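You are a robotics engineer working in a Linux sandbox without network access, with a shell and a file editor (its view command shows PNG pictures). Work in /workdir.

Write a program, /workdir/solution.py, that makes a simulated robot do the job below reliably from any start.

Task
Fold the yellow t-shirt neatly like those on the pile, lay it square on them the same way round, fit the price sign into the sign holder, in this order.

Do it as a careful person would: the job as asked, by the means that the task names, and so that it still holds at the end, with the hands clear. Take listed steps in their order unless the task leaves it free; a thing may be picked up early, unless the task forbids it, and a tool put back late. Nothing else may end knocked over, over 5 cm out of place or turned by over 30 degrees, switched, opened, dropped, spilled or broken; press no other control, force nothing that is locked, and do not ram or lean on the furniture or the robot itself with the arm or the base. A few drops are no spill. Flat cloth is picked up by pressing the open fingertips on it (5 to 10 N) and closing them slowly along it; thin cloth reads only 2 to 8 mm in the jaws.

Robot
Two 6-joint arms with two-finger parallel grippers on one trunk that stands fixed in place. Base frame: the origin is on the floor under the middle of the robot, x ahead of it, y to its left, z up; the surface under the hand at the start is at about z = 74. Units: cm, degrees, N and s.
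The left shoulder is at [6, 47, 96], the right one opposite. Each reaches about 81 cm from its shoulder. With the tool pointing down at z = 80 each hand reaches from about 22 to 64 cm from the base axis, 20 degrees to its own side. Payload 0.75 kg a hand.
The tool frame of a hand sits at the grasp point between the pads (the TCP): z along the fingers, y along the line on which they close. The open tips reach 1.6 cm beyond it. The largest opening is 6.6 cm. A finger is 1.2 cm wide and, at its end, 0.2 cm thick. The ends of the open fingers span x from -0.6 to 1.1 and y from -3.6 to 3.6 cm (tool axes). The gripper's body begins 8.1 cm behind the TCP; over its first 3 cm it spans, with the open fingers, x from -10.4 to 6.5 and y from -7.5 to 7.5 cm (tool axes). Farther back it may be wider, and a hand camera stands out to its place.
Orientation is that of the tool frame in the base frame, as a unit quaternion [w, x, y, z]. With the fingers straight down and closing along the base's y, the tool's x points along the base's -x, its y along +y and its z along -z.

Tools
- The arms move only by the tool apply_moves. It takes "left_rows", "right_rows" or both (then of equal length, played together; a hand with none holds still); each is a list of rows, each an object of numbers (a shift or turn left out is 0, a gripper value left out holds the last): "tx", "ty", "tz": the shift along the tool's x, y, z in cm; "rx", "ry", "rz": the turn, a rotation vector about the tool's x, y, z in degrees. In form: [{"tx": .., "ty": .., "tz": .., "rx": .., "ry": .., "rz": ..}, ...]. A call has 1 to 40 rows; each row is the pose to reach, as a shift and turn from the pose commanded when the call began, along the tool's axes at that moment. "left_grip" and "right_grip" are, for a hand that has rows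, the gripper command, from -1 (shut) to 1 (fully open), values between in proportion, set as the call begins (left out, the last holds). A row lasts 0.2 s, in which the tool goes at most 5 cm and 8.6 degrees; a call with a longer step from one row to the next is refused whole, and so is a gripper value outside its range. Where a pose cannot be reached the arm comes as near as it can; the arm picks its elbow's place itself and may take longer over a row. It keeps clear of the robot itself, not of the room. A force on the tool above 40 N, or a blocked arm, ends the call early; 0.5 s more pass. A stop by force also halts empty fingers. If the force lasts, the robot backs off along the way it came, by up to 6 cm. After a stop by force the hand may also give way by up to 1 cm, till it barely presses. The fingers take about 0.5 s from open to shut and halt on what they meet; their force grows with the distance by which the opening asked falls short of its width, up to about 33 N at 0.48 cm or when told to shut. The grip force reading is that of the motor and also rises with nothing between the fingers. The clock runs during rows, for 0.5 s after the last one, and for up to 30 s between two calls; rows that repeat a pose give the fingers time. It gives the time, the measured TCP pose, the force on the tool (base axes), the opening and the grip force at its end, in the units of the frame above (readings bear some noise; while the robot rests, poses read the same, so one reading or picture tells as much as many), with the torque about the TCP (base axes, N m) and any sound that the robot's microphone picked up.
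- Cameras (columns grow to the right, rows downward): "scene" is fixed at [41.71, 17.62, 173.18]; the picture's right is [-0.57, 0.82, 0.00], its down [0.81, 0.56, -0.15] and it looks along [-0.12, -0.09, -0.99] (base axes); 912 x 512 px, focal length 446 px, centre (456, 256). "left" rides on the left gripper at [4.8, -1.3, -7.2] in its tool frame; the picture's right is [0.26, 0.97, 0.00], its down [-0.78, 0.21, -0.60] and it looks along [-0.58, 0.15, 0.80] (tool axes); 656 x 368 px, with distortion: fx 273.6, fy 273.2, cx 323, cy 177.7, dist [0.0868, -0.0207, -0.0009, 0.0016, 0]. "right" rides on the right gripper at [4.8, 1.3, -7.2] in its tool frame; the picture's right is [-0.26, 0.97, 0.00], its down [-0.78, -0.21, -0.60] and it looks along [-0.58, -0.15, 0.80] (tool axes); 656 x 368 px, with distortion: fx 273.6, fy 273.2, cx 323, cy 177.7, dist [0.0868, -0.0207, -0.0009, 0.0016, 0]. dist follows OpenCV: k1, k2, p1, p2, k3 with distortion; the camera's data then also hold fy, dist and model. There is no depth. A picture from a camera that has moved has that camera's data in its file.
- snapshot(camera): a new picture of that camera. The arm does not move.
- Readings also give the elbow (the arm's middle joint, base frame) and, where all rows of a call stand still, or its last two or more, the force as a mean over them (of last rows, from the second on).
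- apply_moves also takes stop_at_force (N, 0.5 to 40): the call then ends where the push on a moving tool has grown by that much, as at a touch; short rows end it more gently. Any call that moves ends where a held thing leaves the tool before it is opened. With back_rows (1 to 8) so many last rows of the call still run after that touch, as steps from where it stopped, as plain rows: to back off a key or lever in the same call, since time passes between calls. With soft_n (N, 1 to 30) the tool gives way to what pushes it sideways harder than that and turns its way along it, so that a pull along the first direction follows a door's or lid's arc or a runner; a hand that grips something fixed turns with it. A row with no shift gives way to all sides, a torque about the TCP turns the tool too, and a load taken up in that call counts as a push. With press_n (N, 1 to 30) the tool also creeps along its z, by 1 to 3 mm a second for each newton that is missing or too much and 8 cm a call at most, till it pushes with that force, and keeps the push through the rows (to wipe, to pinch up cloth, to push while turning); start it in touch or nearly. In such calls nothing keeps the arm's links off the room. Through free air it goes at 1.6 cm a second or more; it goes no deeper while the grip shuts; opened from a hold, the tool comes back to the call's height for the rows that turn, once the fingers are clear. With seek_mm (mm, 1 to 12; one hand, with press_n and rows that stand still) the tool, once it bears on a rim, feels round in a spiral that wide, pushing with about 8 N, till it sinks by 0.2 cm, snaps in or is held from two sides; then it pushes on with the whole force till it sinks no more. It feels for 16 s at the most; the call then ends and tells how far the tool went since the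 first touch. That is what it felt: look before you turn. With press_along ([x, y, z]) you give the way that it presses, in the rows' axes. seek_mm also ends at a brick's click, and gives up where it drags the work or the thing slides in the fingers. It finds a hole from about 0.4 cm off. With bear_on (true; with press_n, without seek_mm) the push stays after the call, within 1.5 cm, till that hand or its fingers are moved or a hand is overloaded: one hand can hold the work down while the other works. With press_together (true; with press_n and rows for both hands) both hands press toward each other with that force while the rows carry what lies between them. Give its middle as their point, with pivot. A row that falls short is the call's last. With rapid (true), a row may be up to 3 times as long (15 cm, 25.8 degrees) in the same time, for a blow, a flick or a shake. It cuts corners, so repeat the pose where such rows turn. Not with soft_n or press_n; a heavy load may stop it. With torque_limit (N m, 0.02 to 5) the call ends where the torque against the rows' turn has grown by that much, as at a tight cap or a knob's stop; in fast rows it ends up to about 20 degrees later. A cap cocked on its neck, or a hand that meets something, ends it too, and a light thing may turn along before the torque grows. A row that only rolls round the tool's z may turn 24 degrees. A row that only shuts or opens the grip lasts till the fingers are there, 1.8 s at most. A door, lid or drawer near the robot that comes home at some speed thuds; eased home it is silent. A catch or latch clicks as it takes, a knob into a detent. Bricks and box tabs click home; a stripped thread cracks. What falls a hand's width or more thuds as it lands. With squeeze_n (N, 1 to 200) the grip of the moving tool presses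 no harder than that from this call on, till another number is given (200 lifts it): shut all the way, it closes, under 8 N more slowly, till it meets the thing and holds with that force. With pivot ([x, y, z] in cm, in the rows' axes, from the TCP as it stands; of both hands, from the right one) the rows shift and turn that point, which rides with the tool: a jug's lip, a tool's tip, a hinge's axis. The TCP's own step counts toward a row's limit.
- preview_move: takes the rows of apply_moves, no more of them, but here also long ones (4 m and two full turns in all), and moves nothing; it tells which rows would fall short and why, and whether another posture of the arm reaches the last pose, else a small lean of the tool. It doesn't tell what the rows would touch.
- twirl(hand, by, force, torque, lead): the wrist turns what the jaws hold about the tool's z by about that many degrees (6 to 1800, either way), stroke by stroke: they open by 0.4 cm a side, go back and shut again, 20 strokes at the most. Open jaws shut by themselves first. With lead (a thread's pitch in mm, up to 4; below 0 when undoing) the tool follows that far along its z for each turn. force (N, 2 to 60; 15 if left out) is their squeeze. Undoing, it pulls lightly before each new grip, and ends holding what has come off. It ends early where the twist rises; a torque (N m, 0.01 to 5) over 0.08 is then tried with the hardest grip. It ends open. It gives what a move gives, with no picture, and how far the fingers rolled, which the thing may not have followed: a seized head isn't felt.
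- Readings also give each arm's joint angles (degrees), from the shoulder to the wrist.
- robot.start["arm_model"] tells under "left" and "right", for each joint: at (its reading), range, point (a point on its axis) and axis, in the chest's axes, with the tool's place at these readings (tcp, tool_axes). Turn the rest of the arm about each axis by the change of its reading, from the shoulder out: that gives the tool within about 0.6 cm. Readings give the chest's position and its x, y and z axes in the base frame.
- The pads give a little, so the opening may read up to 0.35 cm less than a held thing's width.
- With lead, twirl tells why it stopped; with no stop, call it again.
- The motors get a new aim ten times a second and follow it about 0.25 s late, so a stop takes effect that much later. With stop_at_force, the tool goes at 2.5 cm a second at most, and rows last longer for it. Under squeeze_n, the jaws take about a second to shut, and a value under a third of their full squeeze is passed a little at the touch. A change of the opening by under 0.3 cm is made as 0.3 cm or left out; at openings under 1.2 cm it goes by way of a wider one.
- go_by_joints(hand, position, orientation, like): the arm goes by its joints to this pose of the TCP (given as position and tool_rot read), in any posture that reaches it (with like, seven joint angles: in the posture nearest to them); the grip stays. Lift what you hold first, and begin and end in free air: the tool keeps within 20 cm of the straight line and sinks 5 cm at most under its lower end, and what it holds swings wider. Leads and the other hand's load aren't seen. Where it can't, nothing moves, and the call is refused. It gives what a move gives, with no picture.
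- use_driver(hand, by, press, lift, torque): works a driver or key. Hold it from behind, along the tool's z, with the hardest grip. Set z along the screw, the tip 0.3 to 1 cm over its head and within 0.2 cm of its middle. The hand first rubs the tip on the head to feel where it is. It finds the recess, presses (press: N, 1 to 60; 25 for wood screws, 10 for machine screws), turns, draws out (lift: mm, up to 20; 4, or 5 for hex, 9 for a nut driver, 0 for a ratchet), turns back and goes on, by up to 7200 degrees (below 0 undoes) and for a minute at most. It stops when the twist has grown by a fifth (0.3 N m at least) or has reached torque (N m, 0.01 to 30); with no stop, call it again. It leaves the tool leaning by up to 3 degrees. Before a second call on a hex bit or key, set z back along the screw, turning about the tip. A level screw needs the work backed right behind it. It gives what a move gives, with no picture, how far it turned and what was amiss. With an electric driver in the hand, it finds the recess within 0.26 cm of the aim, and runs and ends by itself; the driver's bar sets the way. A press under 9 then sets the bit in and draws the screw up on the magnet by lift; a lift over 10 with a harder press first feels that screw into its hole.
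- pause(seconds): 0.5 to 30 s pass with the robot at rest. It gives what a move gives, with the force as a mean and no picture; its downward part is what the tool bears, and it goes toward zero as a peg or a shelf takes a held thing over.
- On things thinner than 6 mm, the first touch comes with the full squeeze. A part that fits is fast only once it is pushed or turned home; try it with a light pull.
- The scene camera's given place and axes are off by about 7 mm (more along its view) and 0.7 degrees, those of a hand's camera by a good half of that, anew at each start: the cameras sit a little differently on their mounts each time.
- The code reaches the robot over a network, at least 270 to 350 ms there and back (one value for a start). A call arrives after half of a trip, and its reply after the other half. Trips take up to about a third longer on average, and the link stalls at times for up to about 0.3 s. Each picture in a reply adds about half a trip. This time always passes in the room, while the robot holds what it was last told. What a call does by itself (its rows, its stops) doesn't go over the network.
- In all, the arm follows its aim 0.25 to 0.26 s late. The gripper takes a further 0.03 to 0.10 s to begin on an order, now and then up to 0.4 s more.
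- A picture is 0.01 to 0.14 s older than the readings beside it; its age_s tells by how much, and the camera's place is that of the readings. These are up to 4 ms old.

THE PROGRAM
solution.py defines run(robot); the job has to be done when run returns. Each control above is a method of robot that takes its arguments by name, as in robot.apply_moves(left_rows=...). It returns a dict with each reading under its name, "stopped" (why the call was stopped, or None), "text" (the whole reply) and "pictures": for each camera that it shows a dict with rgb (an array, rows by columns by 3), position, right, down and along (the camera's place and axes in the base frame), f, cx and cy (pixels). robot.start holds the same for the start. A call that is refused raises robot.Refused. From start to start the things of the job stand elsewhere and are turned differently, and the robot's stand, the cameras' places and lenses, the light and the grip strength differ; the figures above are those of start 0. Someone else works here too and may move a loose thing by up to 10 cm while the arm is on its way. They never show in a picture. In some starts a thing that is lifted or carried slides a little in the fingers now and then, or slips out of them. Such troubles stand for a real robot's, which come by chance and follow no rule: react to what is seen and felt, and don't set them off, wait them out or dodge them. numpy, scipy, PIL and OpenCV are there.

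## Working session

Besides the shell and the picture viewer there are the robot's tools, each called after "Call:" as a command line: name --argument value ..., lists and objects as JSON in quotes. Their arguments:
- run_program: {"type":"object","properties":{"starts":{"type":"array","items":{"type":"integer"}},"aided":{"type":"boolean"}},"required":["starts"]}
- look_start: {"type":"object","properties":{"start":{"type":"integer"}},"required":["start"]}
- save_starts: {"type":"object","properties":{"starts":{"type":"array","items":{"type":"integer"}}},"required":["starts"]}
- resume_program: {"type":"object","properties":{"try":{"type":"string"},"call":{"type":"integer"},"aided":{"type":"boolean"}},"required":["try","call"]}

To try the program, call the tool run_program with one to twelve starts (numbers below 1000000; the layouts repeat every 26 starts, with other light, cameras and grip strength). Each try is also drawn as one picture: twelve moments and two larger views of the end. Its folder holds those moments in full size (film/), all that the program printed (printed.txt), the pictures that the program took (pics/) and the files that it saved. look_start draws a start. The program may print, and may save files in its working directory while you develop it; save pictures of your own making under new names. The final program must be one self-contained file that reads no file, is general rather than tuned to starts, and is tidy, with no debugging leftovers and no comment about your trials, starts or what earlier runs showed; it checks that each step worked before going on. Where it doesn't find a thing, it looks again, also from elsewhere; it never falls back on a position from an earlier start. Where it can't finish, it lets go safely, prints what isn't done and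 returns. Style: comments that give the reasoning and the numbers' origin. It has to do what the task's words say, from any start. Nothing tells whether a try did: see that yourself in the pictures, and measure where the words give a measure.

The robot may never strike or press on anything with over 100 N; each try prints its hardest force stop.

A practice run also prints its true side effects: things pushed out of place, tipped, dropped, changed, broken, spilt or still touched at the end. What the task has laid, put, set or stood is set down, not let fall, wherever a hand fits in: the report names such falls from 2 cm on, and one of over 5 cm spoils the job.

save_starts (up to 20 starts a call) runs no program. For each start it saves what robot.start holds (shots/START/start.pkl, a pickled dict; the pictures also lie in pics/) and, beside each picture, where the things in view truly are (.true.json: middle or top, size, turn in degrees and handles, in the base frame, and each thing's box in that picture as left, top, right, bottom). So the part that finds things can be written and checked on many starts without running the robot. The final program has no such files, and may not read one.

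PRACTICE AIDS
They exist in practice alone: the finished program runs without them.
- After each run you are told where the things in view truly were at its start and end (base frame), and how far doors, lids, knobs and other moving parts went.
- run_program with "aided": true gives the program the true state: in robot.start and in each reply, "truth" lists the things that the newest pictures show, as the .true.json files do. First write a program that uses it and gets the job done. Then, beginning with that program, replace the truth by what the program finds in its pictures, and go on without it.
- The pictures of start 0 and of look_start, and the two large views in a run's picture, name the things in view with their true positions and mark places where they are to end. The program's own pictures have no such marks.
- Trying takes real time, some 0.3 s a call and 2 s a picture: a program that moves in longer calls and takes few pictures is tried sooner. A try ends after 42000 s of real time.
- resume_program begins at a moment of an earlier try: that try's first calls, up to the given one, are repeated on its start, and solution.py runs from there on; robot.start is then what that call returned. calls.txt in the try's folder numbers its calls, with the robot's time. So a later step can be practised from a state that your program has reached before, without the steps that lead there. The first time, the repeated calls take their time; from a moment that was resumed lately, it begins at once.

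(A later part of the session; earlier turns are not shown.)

```bash
cd /workdir && ls && wc -l src/* && cat src/p1*.py src/p2*.py
```

```text
dev
mk.sh
pics
runs
shots
solution.py
src
start0
view
   59 src/dev.py
  114 src/p1.py
  279 src/p2.py
  411 src/p3.py
  233 src/p4.py
  411 src/p5.py
  164 src/p6.py
 1671 total
"""Fold the yellow t-shirt, lay it on the pile, then fit the price sign into its holder.

Units are cm, degrees and N, in the base frame. A "heading" is an angle about the vertical,
0 being straight ahead.
"""
import copy
from typing import NamedTuple

import cv2
import numpy as np
from scipy import ndimage
from scipy.optimize import least_squares, minimize
from scipy.spatial.transform import Rotation as Rot

TABLE = 74.0
HANDS = ("left", "right")
SHOULDER = {"left": np.array([6.0, 47.0, 96.0]), "right": np.array([6.0, -47.0, 96.0])}
UP = np.array([0.0, 0.0, 1.0])
TIP = 1.6                       # the fingertips' reach beyond the TCP

# Sizes of the things, as measured on them.
PILE_LONG, PILE_WIDE, PILE_TOP = 22.9, 18.9, 78.2
STACK_TOP = 81.5                # with the folded shirt on it
SIGN_WIDE, SIGN_THICK, SIGN_HIGH = 5.0, 1.2, 5.0
HOLDER_LONG, HOLDER_WIDE, HOLDER_TOP = 8.1, 4.3, 76.0
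SLOT_FLOOR = 74.6
MAY_STAY = (3.6, 22.0)          # a pile moved and turned by less is safely within 5 cm and 30 degrees

# The shirt is doubled across first, on the pile. Both long folds then come from one move: it hangs
# from its right crease and is laid on the pile again with a turn of direction at the left crease.
HALF = 22.6                     # from the hem to the pinches that leave the hem level with the shoulders
NECK = 21.8                     # from the cross fold to the neck then
SEAM = 13.8                     # from the middle to the pinches at the side seams
SLEEVE = 22.3                   # from the middle to the pinches at the sleeves' ends
SPREAD_FROM = (-1.0, -2.5)      # the hands' line, about the hem: it lands that much ahead and to the left
CREASE = 9.3                    # from the middle to the long folds, half the pile's width
NEAR_PINCH, FAR_PINCH = 2.0, 18.6   # from the cross fold to the left and the right hand's pinch
TRAIL = 25.5                    # the doubled shirt is laid over this way, so that it trails flat
DOUBLED = (-10.9, CREASE - 4.5)  # its fold's middle on the pile: both pinches have the pile under them


class Trouble(Exception):
    """A step did not work; the message says what was seen or felt."""


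# ---------------------------------------------------------------- geometry

def vec(*values):
    return np.array(values, float)


def at(point, z):
    """The point moved to height z."""
    return vec(point[0], point[1], z)


def unit(v):
    return v / np.linalg.norm(v)


def way(heading):
    angle = np.radians(heading)
    return np.stack([np.cos(angle), np.sin(angle), 0 * angle], -1)


def heading_of(v):
    return np.degrees(np.arctan2(v[..., 1], v[..., 0]))


def wrap(angle):
    return (angle + 180) % 360 - 180


def nearest_turn(angle, target, period=180):
    """The angle, plus whole periods, that is nearest to the target."""
    return angle + period * round((target - angle) / period)


def ramp(x, zero, one):
    return np.clip((x - zero) / (one - zero), 0, 1)


def combinations(*ranges):
    return np.stack(np.meshgrid(*ranges, indexing="ij"), -1).reshape(-1, len(ranges)).astype(float)


class Place:
    """A point on the table with a heading: the frame in which a flat thing is described."""

    def __init__(self, origin, heading):
        self.origin, self.heading = at(origin, 0), float(heading)
        self.ahead, self.left = way(heading), way(heading + 90)

    def __call__(self, ahead, left=0.0, z=0.0):
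        return self.origin + self.ahead * ahead + self.left * left + UP * z

    def to_base(self, points):
        return self.origin + points @ np.array([self.ahead, self.left, UP])

    def to_own(self, points):
        return (points - self.origin) @ np.array([self.ahead, self.left, UP]).T

    def gap(self, other):
        """How far another place is from this one, and by how much it is turned."""
        return np.linalg.norm(other.origin - self.origin), abs(wrap(other.heading - self.heading))

    def near(self, other, cm, degrees):
        return bool(np.all(np.array(self.gap(other)) <= (cm, degrees)))

    def outside(self, points, long, wide):
        """How far points lie outside a rectangle about the origin; negative within it."""
        own = np.abs(self.to_own(points))
        return np.maximum(own[..., 0] - long / 2, own[..., 1] - wide / 2)


# ---------------------------------------------------------------- arms

UPPER_ARM, FOREARM, HAND = 30.59, 30.0, 20.0      # from the robot's arm model


def aim(heading, tilt=0.0):
    """The tool pointing down, then tipped toward the heading; its jaws close level, across it."""
    z = way(heading) * np.sin(np.radians(tilt)) - UP * np.cos(np.radians(tilt))
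    y = way(heading + 90)
    return Rot.from_matrix(np.stack([np.cross(y, z), y, z], 1))


def bearing(hand, point):
    return heading_of(point - SHOULDER[hand])


def distance(hand, points):
    return np.linalg.norm((points - SHOULDER[hand])[..., :2], axis=-1)


def reach(z, tilt=None):
    """How far from its shoulder a hand gets at height z, with that tilt or else with the best.

    The shoulder's stop leaves the elbow 30.23 out and at z = 100.65 at the lowest.
    """
    if tilt is None:
        return 30.23 + np.sqrt(np.maximum((FOREARM + HAND) ** 2 - (z - 100.65) ** 2, 0))
    t = np.radians(tilt)
    return 30.23 + HAND * np.sin(t) + np.sqrt(np.maximum(FOREARM ** 2 - (z + HAND * np.cos(t) - 100.65) ** 2, 0))


def forearm(hand, point, turn):
    """For a pose of the tool: the reach to spare (cm) and the direction of the forearm."""
    wrist = point - HAND * turn.apply(UP) - SHOULDER[hand]
    out, span = np.hypot(*wrist[:2]), np.linalg.norm(wrist)
    rise = np.arctan2(wrist[2], out)
    straight = UPPER_ARM + FOREARM
    spare = straight - span if rise > np.radians(8.75) else FOREARM - np.hypot(out - 30.23, wrist[2] - 4.65)
    span = min(span, straight - 0.01)
    rise += np.arccos((UPPER_ARM ** 2 + span ** 2 - FOREARM ** 2) / (2 * UPPER_ARM * span))
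    return spare, unit(wrist - UPPER_ARM * (unit(at(wrist, 0)) * np.cos(rise) + UP * np.sin(rise)))


def posture(hand, point, turn):
    """The reach to spare (cm) and the bend of the wrist (degrees, below 0 if bent upward)."""
    spare, direction = forearm(hand, point, turn)
    along = turn.apply(UP)
    bend = np.degrees(np.arccos(np.clip(direction @ along, -1, 1)))
    return spare, np.copysign(bend, np.cross(direction, along) @ way(bearing(hand, point) + 90))


def swung(pose, pivot, axis, angle):
    turn = Rot.from_rotvec(axis * angle, degrees=True)
    return pivot + turn.apply(pose[0] - pivot), turn * pose[1]


def rolled(hand, pose, angle):
    """The pose after a turn of the forearm about its length."""
    return swung(pose, pose[0] - HAND * pose[1].apply(UP), forearm(hand, *pose)[1], angle)


def true_pose(hand, read, errors):
    """Where a tool is that is read at a pose, given the errors (waist, forearm, x, y) of its arm."""
    point, turn = swung(rolled(hand, read, errors[1]), SHOULDER[hand], UP, errors[0])
    return point + at(errors[2:], 0), turn


def read_pose(hand, true, errors):
    return rolled(hand, swung((true[0] - at(errors[2:], 0), true[1]), SHOULDER[hand], UP, -errors[0]), -errors[1])


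def leaned(hand, point, turn, spare=1.2, wish=0.0):
    """The pose, with the tool tipped away from the shoulder enough to reach the point, and on
    to the lean wished for, as long as the wrist stays bent: a straight one may roll the forearm over."""
    axis = way(bearing(hand, point) - 90)
    for lean in np.arange(0, 125, 1.5):
        option = Rot.from_rotvec(axis * lean, degrees=True) * turn
        room, bend = posture(hand, point, option)
        if bend < 15 or (bend < 114 and room >= spare and lean >= wish):     # the wrist's stop is at 126
            break
    return point, option


def radial(hand, point, tilt=0.0, twist=0.0):
    """The easiest pose at a point: the tool in the arm's own plane, twisted about its length."""
    return leaned(hand, point, aim(bearing(hand, point) + twist), wish=tilt)


def carrying(hand, point, tilt=0.0, twist=0.0):
    """A pose for carrying cloth, aimed higher by the sag of the arm: 2 cm when it is stretched."""
    out = distance(hand, point)
    point = point + UP * 2 * ramp(out, 50, 78)
    point = point - way(bearing(hand, point)) * max(out - reach(point[2]) + 1, 0)
    return radial(hand, point, tilt, np.clip(twist, -110, 110))


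def touching(point, heading, tilt):
    """The pose in which both fingertips rest on a surface at that point."""
    turn = aim(heading, tilt)
    return point - TIP * turn.apply(UP) + UP * 0.5 * np.sin(np.radians(tilt)), turn


def level(hand, point, heading, least=0.0):
    """Heading and tilt for fingertips resting at a point, as near as can be to the heading wished
    for or its opposite. Beyond 50 degrees of tilt the hand's camera would touch the surface."""
    outward, options = bearing(hand, point), []
    for heading in np.linspace(nearest_turn(heading, outward), outward, 9):
        for tilt in np.arange(least, 48, 2.5):
            spare, bend = posture(hand, *touching(point, heading, tilt))
            if spare >= 1 and abs(bend) > 12:
                return heading, tilt
            options.append((spare, heading, tilt))
    return max(options)[1:]


def between(hand, a, b, share):
    """A pose on the way from a to b. Lean and twist are blended as seen from the arm's plane,
    for a nearly straight wrist that has to lean sideways makes the forearm roll over."""
    def parts(point, turn):
        own = Rot.from_euler("z", -bearing(hand, point), degrees=True) * turn * aim(0).inv()
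        x, y, z = own.apply(UP)
        lean = vec(-y, x, 0) * np.arccos(np.clip(z, -1, 1)) / max(np.hypot(x, y), 1e-9)
        return lean + UP * (Rot.from_rotvec(lean).inv() * own).as_rotvec()[2]

    point = a[0] + (b[0] - a[0]) * share
    mixed = parts(*a) * (1 - share) + parts(*b) * share
    return point, (Rot.from_euler("z", bearing(hand, point), degrees=True) * Rot.from_rotvec(at(mixed, 0))
                   * Rot.from_rotvec(UP * mixed[2]) * aim(0))


class Arms:
    """Moves the hands through poses (point, rotation) given in the base frame."""

    def __init__(self, robot):
        self.robot, self.reply = robot, robot.start
        self.errors = {hand: np.zeros(4) for hand in HANDS}
        self.aimed = {hand: self.pose(hand) for hand in HANDS}

    def reading(self, hand):
        w, x, y, z = self.reply[hand + "_tool_rot"]
        return np.array(self.reply[hand + "_position"], float), Rot.from_quat([x, y, z, w])

    def pose(self, hand):
        return true_pose(hand, self.reading(hand), self.errors[hand])

    def told(self, hand, pose):
        return read_pose(hand, pose, self.errors[hand])

    def set_errors(self, hand, errors):
        self.aimed[hand] = true_pose(hand, self.told(hand, self.aimed[hand]), errors)
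        self.errors[hand] = errors

    def tip(self, hand):
        point, turn = self.pose(hand)
        return point + TIP * turn.apply(UP)

    def lag(self, hand):
        """Where the hand is, less where it is told to be: the soft joints trail and sag."""
        return self.pose(hand)[0] - self.aimed[hand][0]

    def opening(self, hand):
        return self.reply[hand + "_opening"]

    def play(self, rows, jaws=None, **options):
        """One row for each pose, jaws being openings in cm. True if all rows ran to their end."""
        for first in range(0, len(next(iter(rows.values()))), 40):
            call = {hand + "_grip": float(np.clip(width / 3.3 - 1, -1, 1)) for hand, width in (jaws or {}).items()}
            for hand, poses in rows.items():
                origin, axes = self.told(hand, self.aimed[hand])
                steps = [[*axes.inv().apply(point - origin), *(axes.inv() * turn).as_rotvec(degrees=True)]
                         for point, turn in (self.told(hand, pose) for pose in poses[first:first + 40])]
                call[hand + "_rows"] = [dict(zip(("tx", "ty", "tz", "rx", "ry", "rz"), np.round(step, 3).tolist()))
                                        for step in steps]
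            self.reply = self.robot.apply_moves(**call, **options)
            cut = bool(self.reply["stopped"]) or "out of reach" in self.reply["text"]
            for hand, poses in rows.items():
                self.aimed[hand] = poses[first:first + 40][-1]
            self.note(rows)  #DEV
            for hand in rows:
                if cut or "press_n" in options or "soft_n" in options:
                    self.aimed[hand] = self.pose(hand)
            if cut:
                return False
        return True

    def cut_up(self, routes, step, keep_in_reach):
        rows = {hand: [] for hand in routes}
        last = dict(self.aimed)
        for goals in zip(*routes.values()):
            goals = dict(zip(routes, goals))
            # A row may turn by 8.6 degrees at most.
            count = max(max(np.linalg.norm(point - last[hand][0]) / step,
                            np.degrees((last[hand][1].inv() * turn).magnitude()) / 7.5)
                        for hand, (point, turn) in goals.items())
            count = max(1, int(np.ceil(count - 1e-6)))
            for hand, goal in goals.items():
                for i in range(1, count):
                    pose = between(hand, last[hand], goal, i / count)
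                    short = keep_in_reach and posture(hand, *pose)[0] < 0.8
                    rows[hand].append(leaned(hand, *pose, spare=0.8) if short else pose)
                rows[hand].append(goal)
            last.update(goals)
        return rows

    def move(self, routes, jaws=None, step=4.5, hold=0, **options):
        """Take each hand along its list of poses, in rows of that step, then hold for some rows.

        A call ends at a row that falls short, so the rest is sent again; not so after a collision.
        """
        routes = self.cut_up(routes, step, True)
        for attempt in range(5):
            rows = self.cut_up(routes, step, False)
            if self.play({hand: poses + poses[-1:] * hold for hand, poses in rows.items()}, jaws, **options):
                return True
            misses = sum(np.linalg.norm([point - self.pose(hand)[0] for point, _ in poses], axis=1)
                         for hand, poses in routes.items())
            rest = misses.argmin() + 2
            if self.reply["stopped"] or rest >= len(misses):
                break
            routes = {hand: poses[rest:] for hand, poses in routes.items()}
            for hand, poses in routes.items():
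                if attempt and f"{hand} hand out of reach" in self.reply["text"] and poses[0][0][2] > 87:
                    self.jump(hand, poses[0])
        return False

    def go(self, hand, *poses, jaws=None, **options):
        return self.move({hand: poses}, None if jaws is None else {hand: jaws}, **options)

    def settle(self, hand, pose, tries=3, **options):
        """Go to a pose, then aim past it by as much as the hand trails."""
        self.go(hand, pose, **options)
        for _ in range(tries):
            miss = pose[0] - self.pose(hand)[0]
            if np.linalg.norm(miss) < 0.15:
                break
            self.go(hand, (self.aimed[hand][0] + 0.8 * miss, pose[1]), hold=1)

    def touch_down(self, poses, jaws):
        """Bring the open fingertips from above to where they just touch, at these poses."""
        self.move({hand: [leaned(hand, point + UP * height, turn, 0.6) for height in (7, 2.4)]
                   for hand, (point, turn) in poses.items()}, jaws)
        self.move({hand: [(point - at(self.lag(hand), -0.3), turn)] for hand, (point, turn) in poses.items()}, step=0.8)

    def lift(self, hands, height, **options):
        return self.move({hand: [leaned(hand, self.aimed[hand][0] + UP * height, self.aimed[hand][1])] for hand in hands}, **options)

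    def set_jaws(self, jaws, **options):
        return self.play({hand: [self.aimed[hand]] for hand in jaws}, jaws, **options)

    def pressing(self, hand, force):
        """The options for a call that presses straight down."""
        return {"press_n": force, "press_along": self.aimed[hand][1].inv().apply(-UP).tolist()}

    def jump(self, hand, pose):
        """Go by the joints, elbow up and forearm unrolled; this also frees a locked, straight arm."""
        point, turn = self.told(hand, pose)
        x, y, z, w = turn.as_quat().tolist()
        waist = bearing(hand, pose[0]) * (1 if hand == "right" else -1)
        try:
            self.reply = self.robot.go_by_joints(hand=hand, position=point.tolist(), orientation=[w, x, y, z],
                                                 like=[float(waist), 0, 0, 90, 0, float(posture(hand, *pose)[1]), 0])
        except self.robot.Refused:
            self.play(self.cut_up({hand: [pose]}, 4.5, True))
            return
        self.aimed[hand] = self.pose(hand) if self.reply["stopped"] else pose
        self.note([hand])  #DEV

    def park(self, hands=HANDS):
        """Lift the hands and swing them out to the sides, out of the scene camera's view."""
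        lifts = {hand: [leaned(hand, at(self.aimed[hand][0], max(self.aimed[hand][0][2], 96)), self.aimed[hand][1])]
                 for hand in hands if self.pose(hand)[0][2] < 95}
        if lifts:
            self.move(lifts)
        for hand in hands:
            pose = radial(hand, SHOULDER[hand] + way(30 if hand == "left" else -30) * 30 + UP * 14)
            if np.linalg.norm(self.pose(hand)[0] - pose[0]) > 5:
                self.jump(hand, pose)
```

```bash
cd /workdir && cat src/p3.py
```

```text
# ---------------------------------------------------------------- pictures

class Camera:
    """The camera of a picture, shifted and turned from where the picture says it is."""

    def __init__(self, picture, shift=np.zeros(3), turn=Rot.identity()):
        self.position = np.array(picture["position"], float) + shift
        self.axes = turn.apply([picture["right"], picture["down"], picture["along"]])
        self.focal = vec(picture["f"], picture.get("fy", picture["f"]))
        self.centre = vec(picture["cx"], picture["cy"])
        self.dist = picture.get("dist")

    def project(self, points):
        own = (points - self.position) @ self.axes.T
        xy = own[..., :2] / np.maximum(own[..., 2:], 1e-3)
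        if self.dist is not None:
            k1, k2, p1, p2, k3 = self.dist
            x, y = xy[..., 0], xy[..., 1]
            r2 = np.minimum(x * x + y * y, 3.0)       # the model folds back beyond the picture
            radial = 1 + k1 * r2 + k2 * r2 ** 2 + k3 * r2 ** 3
            xy = np.stack([x * radial + 2 * p1 * x * y + p2 * (r2 + 2 * x * x),
                           y * radial + p1 * (r2 + 2 * y * y) + 2 * p2 * x * y], -1)
        return xy * self.focal + self.centre


class View(Camera):
    """A picture, sorted into the colours of the job."""

    def __init__(self, picture, shift=np.zeros(3), turn=Rot.identity()):
        super().__init__(picture, shift, turn)
        # Colour ratios are taken relative to the green table's, which cancels the camera's
        # colour cast and most of the shadows.
        rgb = cv2.GaussianBlur(picture["rgb"].astype(np.float32), (0, 0), 0.7)
        r, g, b = np.moveaxis(np.log(rgb + 4), -1, 0)
        ratios = np.stack([r - g, b - g, g], -1)
        greenish = (r - g < -0.1) & (b - g < -0.05) & (rgb[..., 1] > 50)
        table_colour = np.median(ratios[greenish], axis=0) if greenish.mean() > 0.02 else vec(-0.19, -0.25, 4.8)
        red, blue, light = np.moveaxis(ratios - table_colour, -1, 0).astype(np.float32)
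        # Clusters as (red, blue): table (0, 0), cloth (0.4, -0.4), holder (0.7, -0.05), sign and
        # robot (0.3, 0.2), the print's mountain (0.1, 0.6) and sun (1.05, -0.15).
        neutral = ramp(blue + 0.5 * red, 0.08, 0.26) * ramp(red, 0.60, 0.45) * ramp(blue - red, 0.45, 0.30)
        self.maps = {
            "table": ramp(red, 0.26, 0.10) * ramp(red, -0.26, -0.16) * ramp(blue, 0.20, 0.10),
            "cloth": ramp(red, 0.12, 0.30) * ramp(blue + 1.3 * np.maximum(red - 0.42, 0), -0.05, -0.25),
            "holder": ramp(red, 0.25, 0.55) * ramp(blue, -0.32, -0.20) * ramp(light, -0.05, -0.25),
            "grey": neutral * ramp(light, 0.25, 0.05),
            "sign": ramp(red, 0.06, 0.24) * ramp(red, 0.60, 0.45) * ramp(blue, -0.15, -0.02) * ramp(light, -0.1, -0.4),
            "mountain": ramp(blue, 0.35, 0.50) * ramp(light, -1.0, -0.8),
            "sun": ramp(red, 0.75, 0.90) * ramp(light, -0.65, -0.50),
            "light": light,
        }

    def sample(self, colour, points):
        """How much the picture shows of a colour at these points; NaN where they are out of view."""
        uv = self.project(points)
        return ndimage.map_coordinates(self.maps[colour], [uv[..., 1], uv[..., 0]], order=1, cval=np.nan)

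    def sees(self, points):
        return ~np.isnan(self.sample("table", points))


class Chart:
    """A grid over the ground that the arms can reach, to see pictures as from straight above."""
    STEP = 0.25
    POINTS = np.stack(np.meshgrid(np.arange(15, 95, STEP), np.arange(-50, 75, STEP), 0.0, indexing="ij"), -1)[:, :, 0]

    @classmethod
    def of(cls, view, colour, z):
        return view.sample(colour, cls.POINTS + UP * z)

    @classmethod
    def cells(cls, points):
        cells = np.round((points - cls.POINTS[0, 0])[..., :2] / cls.STEP).astype(np.int32)
        return np.clip(cells, 0, np.array(cls.POINTS.shape[:2], np.int32) - 1)

    @classmethod
    def read(cls, chart, points):
        return chart[tuple(np.moveaxis(cls.cells(points), -1, 0))]

    @classmethod
    def blobs(cls, mask, least):
        """The connected parts of at least that area (cm2), each as its points, largest first."""
        labels, count = ndimage.label(mask)
        sizes = np.bincount(labels.ravel(), minlength=count + 1) * cls.STEP ** 2
        return [cls.POINTS[labels == k] for k in np.argsort(-sizes) if k and sizes[k] >= least]


class Outline:
    """The edge of an upright prism, to be matched against the edge of a colour in a picture.

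    corners run counter-clockwise in the thing's own frame. A side that faces the camera ends in
    the picture at the thing's foot, any other at its top.
    """

    def __init__(self, colour, corners, foot, top, closed=True, spacing=0.5):
        corners = np.array(corners, float)
        points, normals = [], []
        for a, b in list(zip(corners, np.roll(corners, -1, 0)))[:None if closed else -1]:
            count = max(1, round(np.linalg.norm(b - a) / spacing))
            points += [[*(a + (b - a) * (i + 0.5) / count), 0] for i in range(count)]
            normals += [unit(vec(b[1] - a[1], a[0] - b[0], 0))] * count
        self.colour, self.foot, self.top = colour, foot, top
        self.corners, self.points, self.normals = np.pad(corners, ((0, 0), (0, 1))), np.array(points), np.array(normals)

    def edge(self, view, place):
        """Points along the edge as the camera sees it, and the outward directions there."""
        points = place.to_base(self.points)
        normals = place.to_base(self.normals) - place.origin
        points[:, 2] = np.where(np.sum((view.position - points) * normals, -1) > 0, self.foot, self.top)
        return points, normals

    def contrast(self, view, place, band):
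        """Per edge point, the colour's share just inside minus just outside; NaN if unseen."""
        points, normals = self.edge(view, place)
        steps = np.array([-1, -0.6, -0.2, 0.2, 0.6, 1])[:, None, None] * band
        shares = view.sample(self.colour, points + normals * steps)
        return shares[:3].mean(0) - shares[3:].mean(0)

    def match(self, view, place, band):
        """The share of the edge that is in view, and its mean contrast there."""
        contrast = self.contrast(view, place, band)
        seen = ~np.isnan(contrast)
        return seen.mean(), contrast[seen].mean() if seen.any() else 0.0


class Block(Outline):
    """The outline of a small box, whose upright edges are a large part of what is seen."""

    def edge(self, view, place):
        rays = np.vstack([place.to_base(self.corners + UP * z) for z in (self.foot, self.top)]) - view.position
        level = view.position + rays * (self.top - view.position[2]) / rays[:, 2:]
        hull = level[cv2.convexHull(level[:, :2].astype(np.float32), returnPoints=False).ravel()]
        sides = np.roll(hull, -1, 0) - hull
        lengths = np.linalg.norm(sides, axis=1)
        along = (np.arange(len(self.points)) + 0.5) / len(self.points) * lengths.sum()
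        side = np.searchsorted(np.cumsum(lengths), along)
        ahead = sides[side] / lengths[side, None]
        return hull[side] + ahead * (along - (np.cumsum(lengths) - lengths)[side])[:, None], np.cross(ahead, UP)


def descend(cost, start, steps):
    start = np.array(start, float)
    simplex = np.vstack([start, start + np.diag(steps)])
    return minimize(cost, start, method="Nelder-Mead",
                    options={"initial_simplex": simplex, "xatol": 0.01, "fatol": 0.01})


def fit(view, outlines, guesses, bands):
    """The place, near one of the guesses, where the outlines match best; bands narrow in turn."""
    def cost(x, band):
        return -sum(np.nansum(outline.contrast(view, Place(x, x[2]), band)) for outline in outlines)

    size = np.linalg.norm(outlines[0].points, axis=1).mean()
    found = sorted(([*guess.origin[:2], guess.heading] for guess in guesses), key=lambda x: cost(x, bands[0]))[:4]
    for band in bands:
        fits = [descend(lambda x: cost(x, band), x, [band, band, np.degrees(band / size)]) for x in found]
        found = [min(fits, key=lambda result: result.fun).x]
    return Place(found[0], found[0][2])


def box(long, wide):
    return [(-long / 2, -wide / 2), (long / 2, -wide / 2), (long / 2, wide / 2), (-long / 2, wide / 2)]


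def mirrored(right_half):
    return right_half + [(ahead, -left) for ahead, left in right_half[::-1]]


def print_outlines(neck, z):
    """The sun and the blue mountain on the chest, for a shirt with its neck points that far ahead."""
    sun = [(neck - 12 + 1.5 * np.cos(a), -2.35 + 1.5 * np.sin(a)) for a in np.arange(12) * np.pi / 6]
    mountain = [(neck - 17.2, 0.3), (neck - 15.3, -0.6), (neck - 13, 1.0), (neck - 13, 2.4), (neck - 17.2, 5.2)]
    return [Outline("sun", sun, z, z), Outline("mountain", mountain, z, z)]


# A folded shirt from above, about the middle of its box, collar ahead.
FOLDED = mirrored([(-11, -4), (-10.3, -8.4), (0, -8.9), (8.8, -9), (9.6, -6.9), (11, -5.1), (9.9, -2)])
PILE_LOOK = [Outline("cloth", FOLDED, TABLE + 1, PILE_TOP - 0.3), *print_outlines(11, PILE_TOP)]
PACKET_LOOK = print_outlines(11, STACK_TOP)
# The spread shirt's lower half, about the middle of its hem.
FLAT_LOOK = [Outline("cloth", [(20, 15.5), (0, 15.5), (0, -15.5), (20, -15.5)], TABLE, TABLE + 0.4, closed=False)]
# The print of the doubled shirt on the pile, about the middle of its fold.
DOUBLED_LOOK = print_outlines(NECK, PILE_TOP + 1)
HOLDER_LOOK = [Block("holder", box(HOLDER_LONG, HOLDER_WIDE), TABLE + 0.5, HOLDER_TOP, spacing=0.25)]
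# The lower half of the standing sign mirrors the table's green.
SIGN_LOOK = [Block("sign", box(SIGN_WIDE, SIGN_THICK), TABLE + SIGN_HIGH / 2, TABLE + SIGN_HIGH, spacing=0.2)]
SEATED_SIGN_LOOK = [Block("sign", box(SIGN_WIDE, SIGN_THICK), SLOT_FLOOR + SIGN_HIGH - 1, SLOT_FLOOR + SIGN_HIGH, spacing=0.2)]
FALLEN_SIGN_LOOK = [Block("sign", box(SIGN_WIDE, SIGN_HIGH), TABLE + SIGN_THICK / 2, TABLE + SIGN_THICK, spacing=0.3)]


def fingertip_offset(view, empty, tip, along):
    """Where a picture shows the shut fingers' tip, less where it is read; None if it is hidden.

    The fingers are the grey wedge that the picture without hands doesn't show.
    """
    ray = tip - view.position
    place = Place(tip, heading_of(along - ray * along[2] / ray[2]))
    steps = np.arange(-6, 6, 0.1)
    own = np.stack(np.meshgrid(steps, steps, tip[2], indexing="ij"), -1)[:, :, 0]
    points = place.to_base(own)
    labels, count = ndimage.label(ndimage.binary_opening(view.sample("grey", points) - empty.sample("grey", points) > 0.4))
    if not count:
        return None
    wedge = own[labels == np.bincount(labels.ravel())[1:].argmax() + 1]
    back = wedge[:, 0].max() - wedge[:, 0]
    end = wedge[back < 0.25].mean(0)
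    # The wedge widens by 0.9 cm for each cm; the gripper's body, if it hides the tip, is blunt.
    widths = [np.ptp(wedge[back < depth, 1]) for depth in (0.55, 1.55)]
    if widths[0] > 1.3 or not 0.8 < widths[1] < 3 or not view.sees(place(end[0] + 1, end[1], tip[2])[None])[0]:
        return None
    return place(end[0] + 0.3, end[1]) - place.origin


def fit_errors(picture, sightings):
    """The errors of the scene camera (shift, turn) and of both arms, from sightings of fingertips.

    A sighting is (hand, pose as read, the tip's pixel). An arm's waist and forearm are read
    wrongly by angles that cancel at the tip when the tool points down, 64 cm from the waist's
    axis and 20 cm from the forearm's; with a straight wrist the tip is up to 3 cm off.
    """
    def misfit(x):
        camera = Camera(picture, x[:3], Rot.from_rotvec(x[3:6], degrees=True))
        errors = dict(zip(HANDS, x[6:].reshape(2, 4)))
        terms = [x[:6] / vec(0.6, 0.6, 1.0, 0.6, 0.6, 0.6)]
        for waist, roll, dx, dy in errors.values():
            terms.append([waist / 1.3, (roll + 3.2 * waist) / 0.6, dx / 0.3, dy / 0.3])
        for hand, read, pixel in sightings:
            point, turn = true_pose(hand, read, errors[hand])
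            tip = point + TIP * turn.apply(UP)
            off = (camera.project(tip) - pixel) / camera.focal * (camera.position - tip)[2] / 0.15
            terms.append(off / (1 + off @ off / 9) ** 0.25)       # a stray sighting counts less
        return np.concatenate(terms)

    x = least_squares(misfit, np.zeros(14)).x
    return (x[:3], Rot.from_rotvec(x[3:6], degrees=True)), dict(zip(HANDS, x[6:].reshape(2, 4)))


# ---------------------------------------------------------------- finding things

def table_top(view, z=TABLE):
    """The part of the chart at height z that has the table behind it."""
    green = Chart.blobs(Chart.of(view, "table", z) > 0.5, 30)
    mask = np.zeros(Chart.POINTS.shape[:2], np.uint8)
    if green:
        cells = Chart.cells(np.vstack([part for part in green if len(part) > len(green[0]) / 8]))
        cv2.fillConvexPoly(mask, cv2.convexHull(cells[:, ::-1].copy()), 1)
    return mask > 0


def best_small_thing(view, looks, blobs, band):
    """Fit each look to each blob. Gives the place and look that stand out best, or None."""
    found = []
    for blob in blobs:
        for look in looks:
            place = fit(view, look, [Place(blob.mean(0), heading) for heading in range(0, 180, 15)], (2 * band, band))
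            seen, contrast = look[0].match(view, place, 2 * band)
            points, normals = look[0].edge(view, place)
            on_table = np.nanmean(view.sample("table", points + normals)) if seen else 0
            if seen > 0.7 and contrast > 0.48 and on_table > 0.4:
                found.append((contrast + 0.3 * on_table, place, look))
    return max(found, key=lambda option: option[0])[1:] if found else None


def find_holder(view):
    brown = ndimage.binary_opening(Chart.of(view, "holder", HOLDER_TOP) > 0.5) & table_top(view, HOLDER_TOP)
    brown &= distance("right", Chart.POINTS) < 85
    blobs = [blob for blob in Chart.blobs(brown, 8) if len(blob) * Chart.STEP ** 2 < 70]
    found = best_small_thing(view, [HOLDER_LOOK], blobs, 0.4)
    return found and Place(found[0].origin, nearest_turn(found[0].heading, 90))


def fit_closely(view, look, place):
    """A small thing near that place in a hand camera's picture, or None. Its size there tells how
    far behind its given place the camera is."""
    guesses = [Place(place(ahead, left), place.heading) for ahead in np.arange(-2, 2.1) for left in np.arange(-2, 2.1, 0.5)]
    found = []
    for back in np.arange(-1, 3.1, 0.5):
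        moved = copy.copy(view)
        moved.position = view.position - back * view.axes[2]
        place = fit(moved, look, guesses, (0.6, 0.3, 0.15))
        seen, contrast = look[0].match(moved, place, 0.3)
        if seen > 0.5 and contrast > 0.28:
            found.append((contrast, back, place))
    log('CLOSE', sorted(found)[-1:])  #DEV
    return max(found)[2] if found else None


def top_edge(view, lying):
    """The fallen sign's place, headed to its top edge: its pale text lies nearer to that."""
    own = combinations(*[np.arange(-2.1, 2.11, 0.05)] * 2, [TABLE + SIGN_THICK])
    light = np.nan_to_num(view.sample("light", lying.to_base(own)), nan=-9)
    text = own[light > (np.median(light) + np.percentile(light, 98)) / 2].mean(0)
    log('TEXT', lying, text)  #DEV
    return Place(lying.origin, lying.heading + nearest_turn(0, heading_of(text), 90))


def find_sign(view, holder):
    """The sign's place and whether it stands; None if it isn't seen."""
    dark = (Chart.of(view, "sign", TABLE + 4) > 0.5) & ndimage.binary_erosion(table_top(view, TABLE + 4), iterations=2)
    dark &= (holder.outside(Chart.POINTS, HOLDER_LONG, HOLDER_WIDE) > 0) & (distance("right", Chart.POINTS) < 85)
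    blobs = [blob for blob in Chart.blobs(ndimage.binary_opening(dark), 2.5) if len(blob) * Chart.STEP ** 2 < 45]
    found = best_small_thing(view, [SIGN_LOOK, FALLEN_SIGN_LOOK], blobs, 0.35)
    return found and (Place(found[0].origin, nearest_turn(found[0].heading, holder.heading)), found[1] is SIGN_LOOK)


def find_pile(view, near=None):
    """The pile's place, collar ahead: anywhere, or within 12 cm of where it was."""
    cloth = ndimage.binary_fill_holes(Chart.of(view, "cloth", PILE_TOP) > 0.5)
    spots = Chart.POINTS[::8, ::8][ndimage.binary_dilation(cloth, iterations=16)[::8, ::8]]
    headings = range(-180, 180, 12) if near is None else near.heading + np.arange(-36, 37, 12)
    suns = [blob.mean(0) for blob in Chart.blobs(Chart.of(view, "sun", PILE_TOP) > 0.5, 2) if len(blob) < 300]
    guesses = [Place(sun + way(heading) + 2.35 * way(heading + 90), heading) for sun in suns for heading in headings]
    guesses += [Place(spot, heading) for spot in spots for heading in headings if abs(wrap(heading)) < 50]
    guesses = [guess for guess in guesses if near is None or np.linalg.norm(guess.origin - near.origin) < 12]
    if not guesses:
        return None
    place = fit(view, PILE_LOOK, guesses, (2, 1, 0.5))
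    seen, contrast = PILE_LOOK[0].match(view, place, 1)
    log('   FIND PILE', place, seen, contrast)  #DEV
    return place if seen > 0.3 and contrast > 0.4 else None


class Likeness:
    """How the pile with the shirt on it looked at a known place, to find it again after a push."""
    POINTS = combinations(np.arange(-15, 15.1, 0.5), np.arange(-13, 13.1, 0.5), [STACK_TOP - 0.5])

    def __init__(self, view, place):
        self.colours = self.read(view, place)

    def read(self, view, place):
        return np.array([view.sample(colour, place.to_base(self.POINTS)) for colour in ("cloth", "sun", "mountain")])

    def misfit(self, view, x):
        errors = np.sum((self.read(view, Place(x, x[2])) - self.colours) ** 2 * vec(1, 3, 3)[:, None], 0)
        return 1.0 if np.isnan(errors).mean() > 0.65 else np.nanmean(errors)

    def find(self, view, near):
        guesses = ([*guess.origin[:2], guess.heading] for guess in around(near, 12, 18))
        best = min((descend(lambda x: self.misfit(view, x), x, (1, 1, 4))
                    for x in sorted(guesses, key=lambda x: self.misfit(view, x))[:4]), key=lambda result: result.fun)
        log('   LIKENESS', best.x, best.fun)  #DEV
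        return Place(best.x, best.x[2]) if best.fun < 0.12 else None


def around(place, spread, turn):
    """Places within that many cm and degrees of a place."""
    steps = np.arange(-spread, spread + 0.1, 2)
    return [Place(place(ahead, left), place.heading + angle)
            for ahead in steps for left in steps for angle in np.arange(-turn, turn + 0.1, 6)]


def loose_cloth(view, pile):
    """The points of the table that the loose shirt covers in the picture, or None."""
    cloth = ndimage.binary_opening(ndimage.binary_fill_holes(Chart.of(view, "cloth", TABLE) > 0.5), iterations=2)
    hidden = np.zeros(cloth.shape, np.uint8)
    corners = np.pad(box(PILE_LONG + 2, PILE_WIDE + 2), ((0, 0), (0, 1)))
    rays = np.vstack([pile.to_base(corners + UP * z) for z in (TABLE, PILE_TOP)]) - view.position
    shadow = view.position + rays * (TABLE - view.position[2]) / rays[:, 2:]
    cv2.fillConvexPoly(hidden, cv2.convexHull(Chart.cells(shadow)[:, ::-1].copy()), 1)
    blobs = Chart.blobs(cloth & (hidden == 0) & table_top(view), 25)
    return blobs[0] if blobs else None


def sleeve_ends(cloth, skew=0.0):
    """The right and the left sleeve's end: the two points of the cloth that lie farthest apart.

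    With a skew, the right one is the outermost in a direction turned by that angle.
    """
    hull = cloth[cv2.convexHull(cloth[:, :2].astype(np.float32), returnPoints=False).ravel()]
    gaps = np.linalg.norm(hull[:, None] - hull, axis=-1)
    right, left = sorted(hull[list(np.unravel_index(gaps.argmax(), gaps.shape))], key=lambda end: end[1])
    return hull[(hull @ way(heading_of(right - left) + skew)).argmax()], left


def whole_in_view(view, cloth):
    return all(view.sees(cloth + way(heading) * 1.5 + UP * TABLE).all() for heading in (0, 90, 180, 270))


def blob_near(view, colour, z, point, radius):
    """The largest patch of a colour whose middle is near a point, or None."""
    blobs = Chart.blobs(Chart.of(view, colour, z) > 0.5, 2)
    return next((blob for blob in blobs if np.linalg.norm(blob.mean(0) - at(point, 0)) < radius), None)


def find_flat(view, guess):
    """The middle of the line for the cross fold, if the shirt lies spread out about there."""
    hem = fit(view, FLAT_LOOK, around(Place(guess(-HALF), guess.heading), 8, 18), (2, 1, 0.5))
    seen, contrast = FLAT_LOOK[0].match(view, hem, 1)
    mountain = blob_near(view, "mountain", TABLE + 1, hem(27, 2.5), 7)
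    covered = 1 - np.mean(view.sample("table", hem.to_base(combinations((8, 16, 24, 27), range(-10, 11, 5), [TABLE]))) > 0.5)
    log('FLAT', guess, hem, seen, contrast, covered, None if mountain is None else np.percentile(hem.to_own(mountain)[:, :2], [5, 50], axis=0).ravel())  #DEV
    if seen < 0.5 or contrast < 0.4 or covered < 0.9:
        return None
    if mountain is None:
        # The shoulders, which were not held up, may lie flopped over the print. A shirt that is
        # rolled up hides it too, but is short and lies askew.
        line = Place(hem(HALF), hem.heading)
        return line if guess.to_own(line.origin)[0] < 5.5 and guess.gap(line)[1] < 14 else None
    # The mountain's foot is 25.5 cm from the hem, unless the hem is tucked under.
    tucked = 25.5 - np.percentile(hem.to_own(mountain)[:, 0], 5)
    return Place(hem(HALF - tucked * (tucked > 1.5)), hem.heading)


def find_doubled(view, guess):
    """The middle of the fold, if the shirt lies doubled about there."""
    chest = fit(view, DOUBLED_LOOK, around(guess, 4, 12), (2, 1, 0.5))
    fold = Place(chest(NECK - 14) - guess.ahead * (NECK - 14), guess.heading)
    seen, contrast = DOUBLED_LOOK[1].match(view, chest, 1)
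    log('DOUBLED', guess, fold, guess.to_own(fold.origin)[:2], chest.heading - fold.heading, seen, contrast)  #DEV
    return fold if seen > 0.5 and contrast > 0.3 and guess.gap(fold)[0] < 4 else None
```

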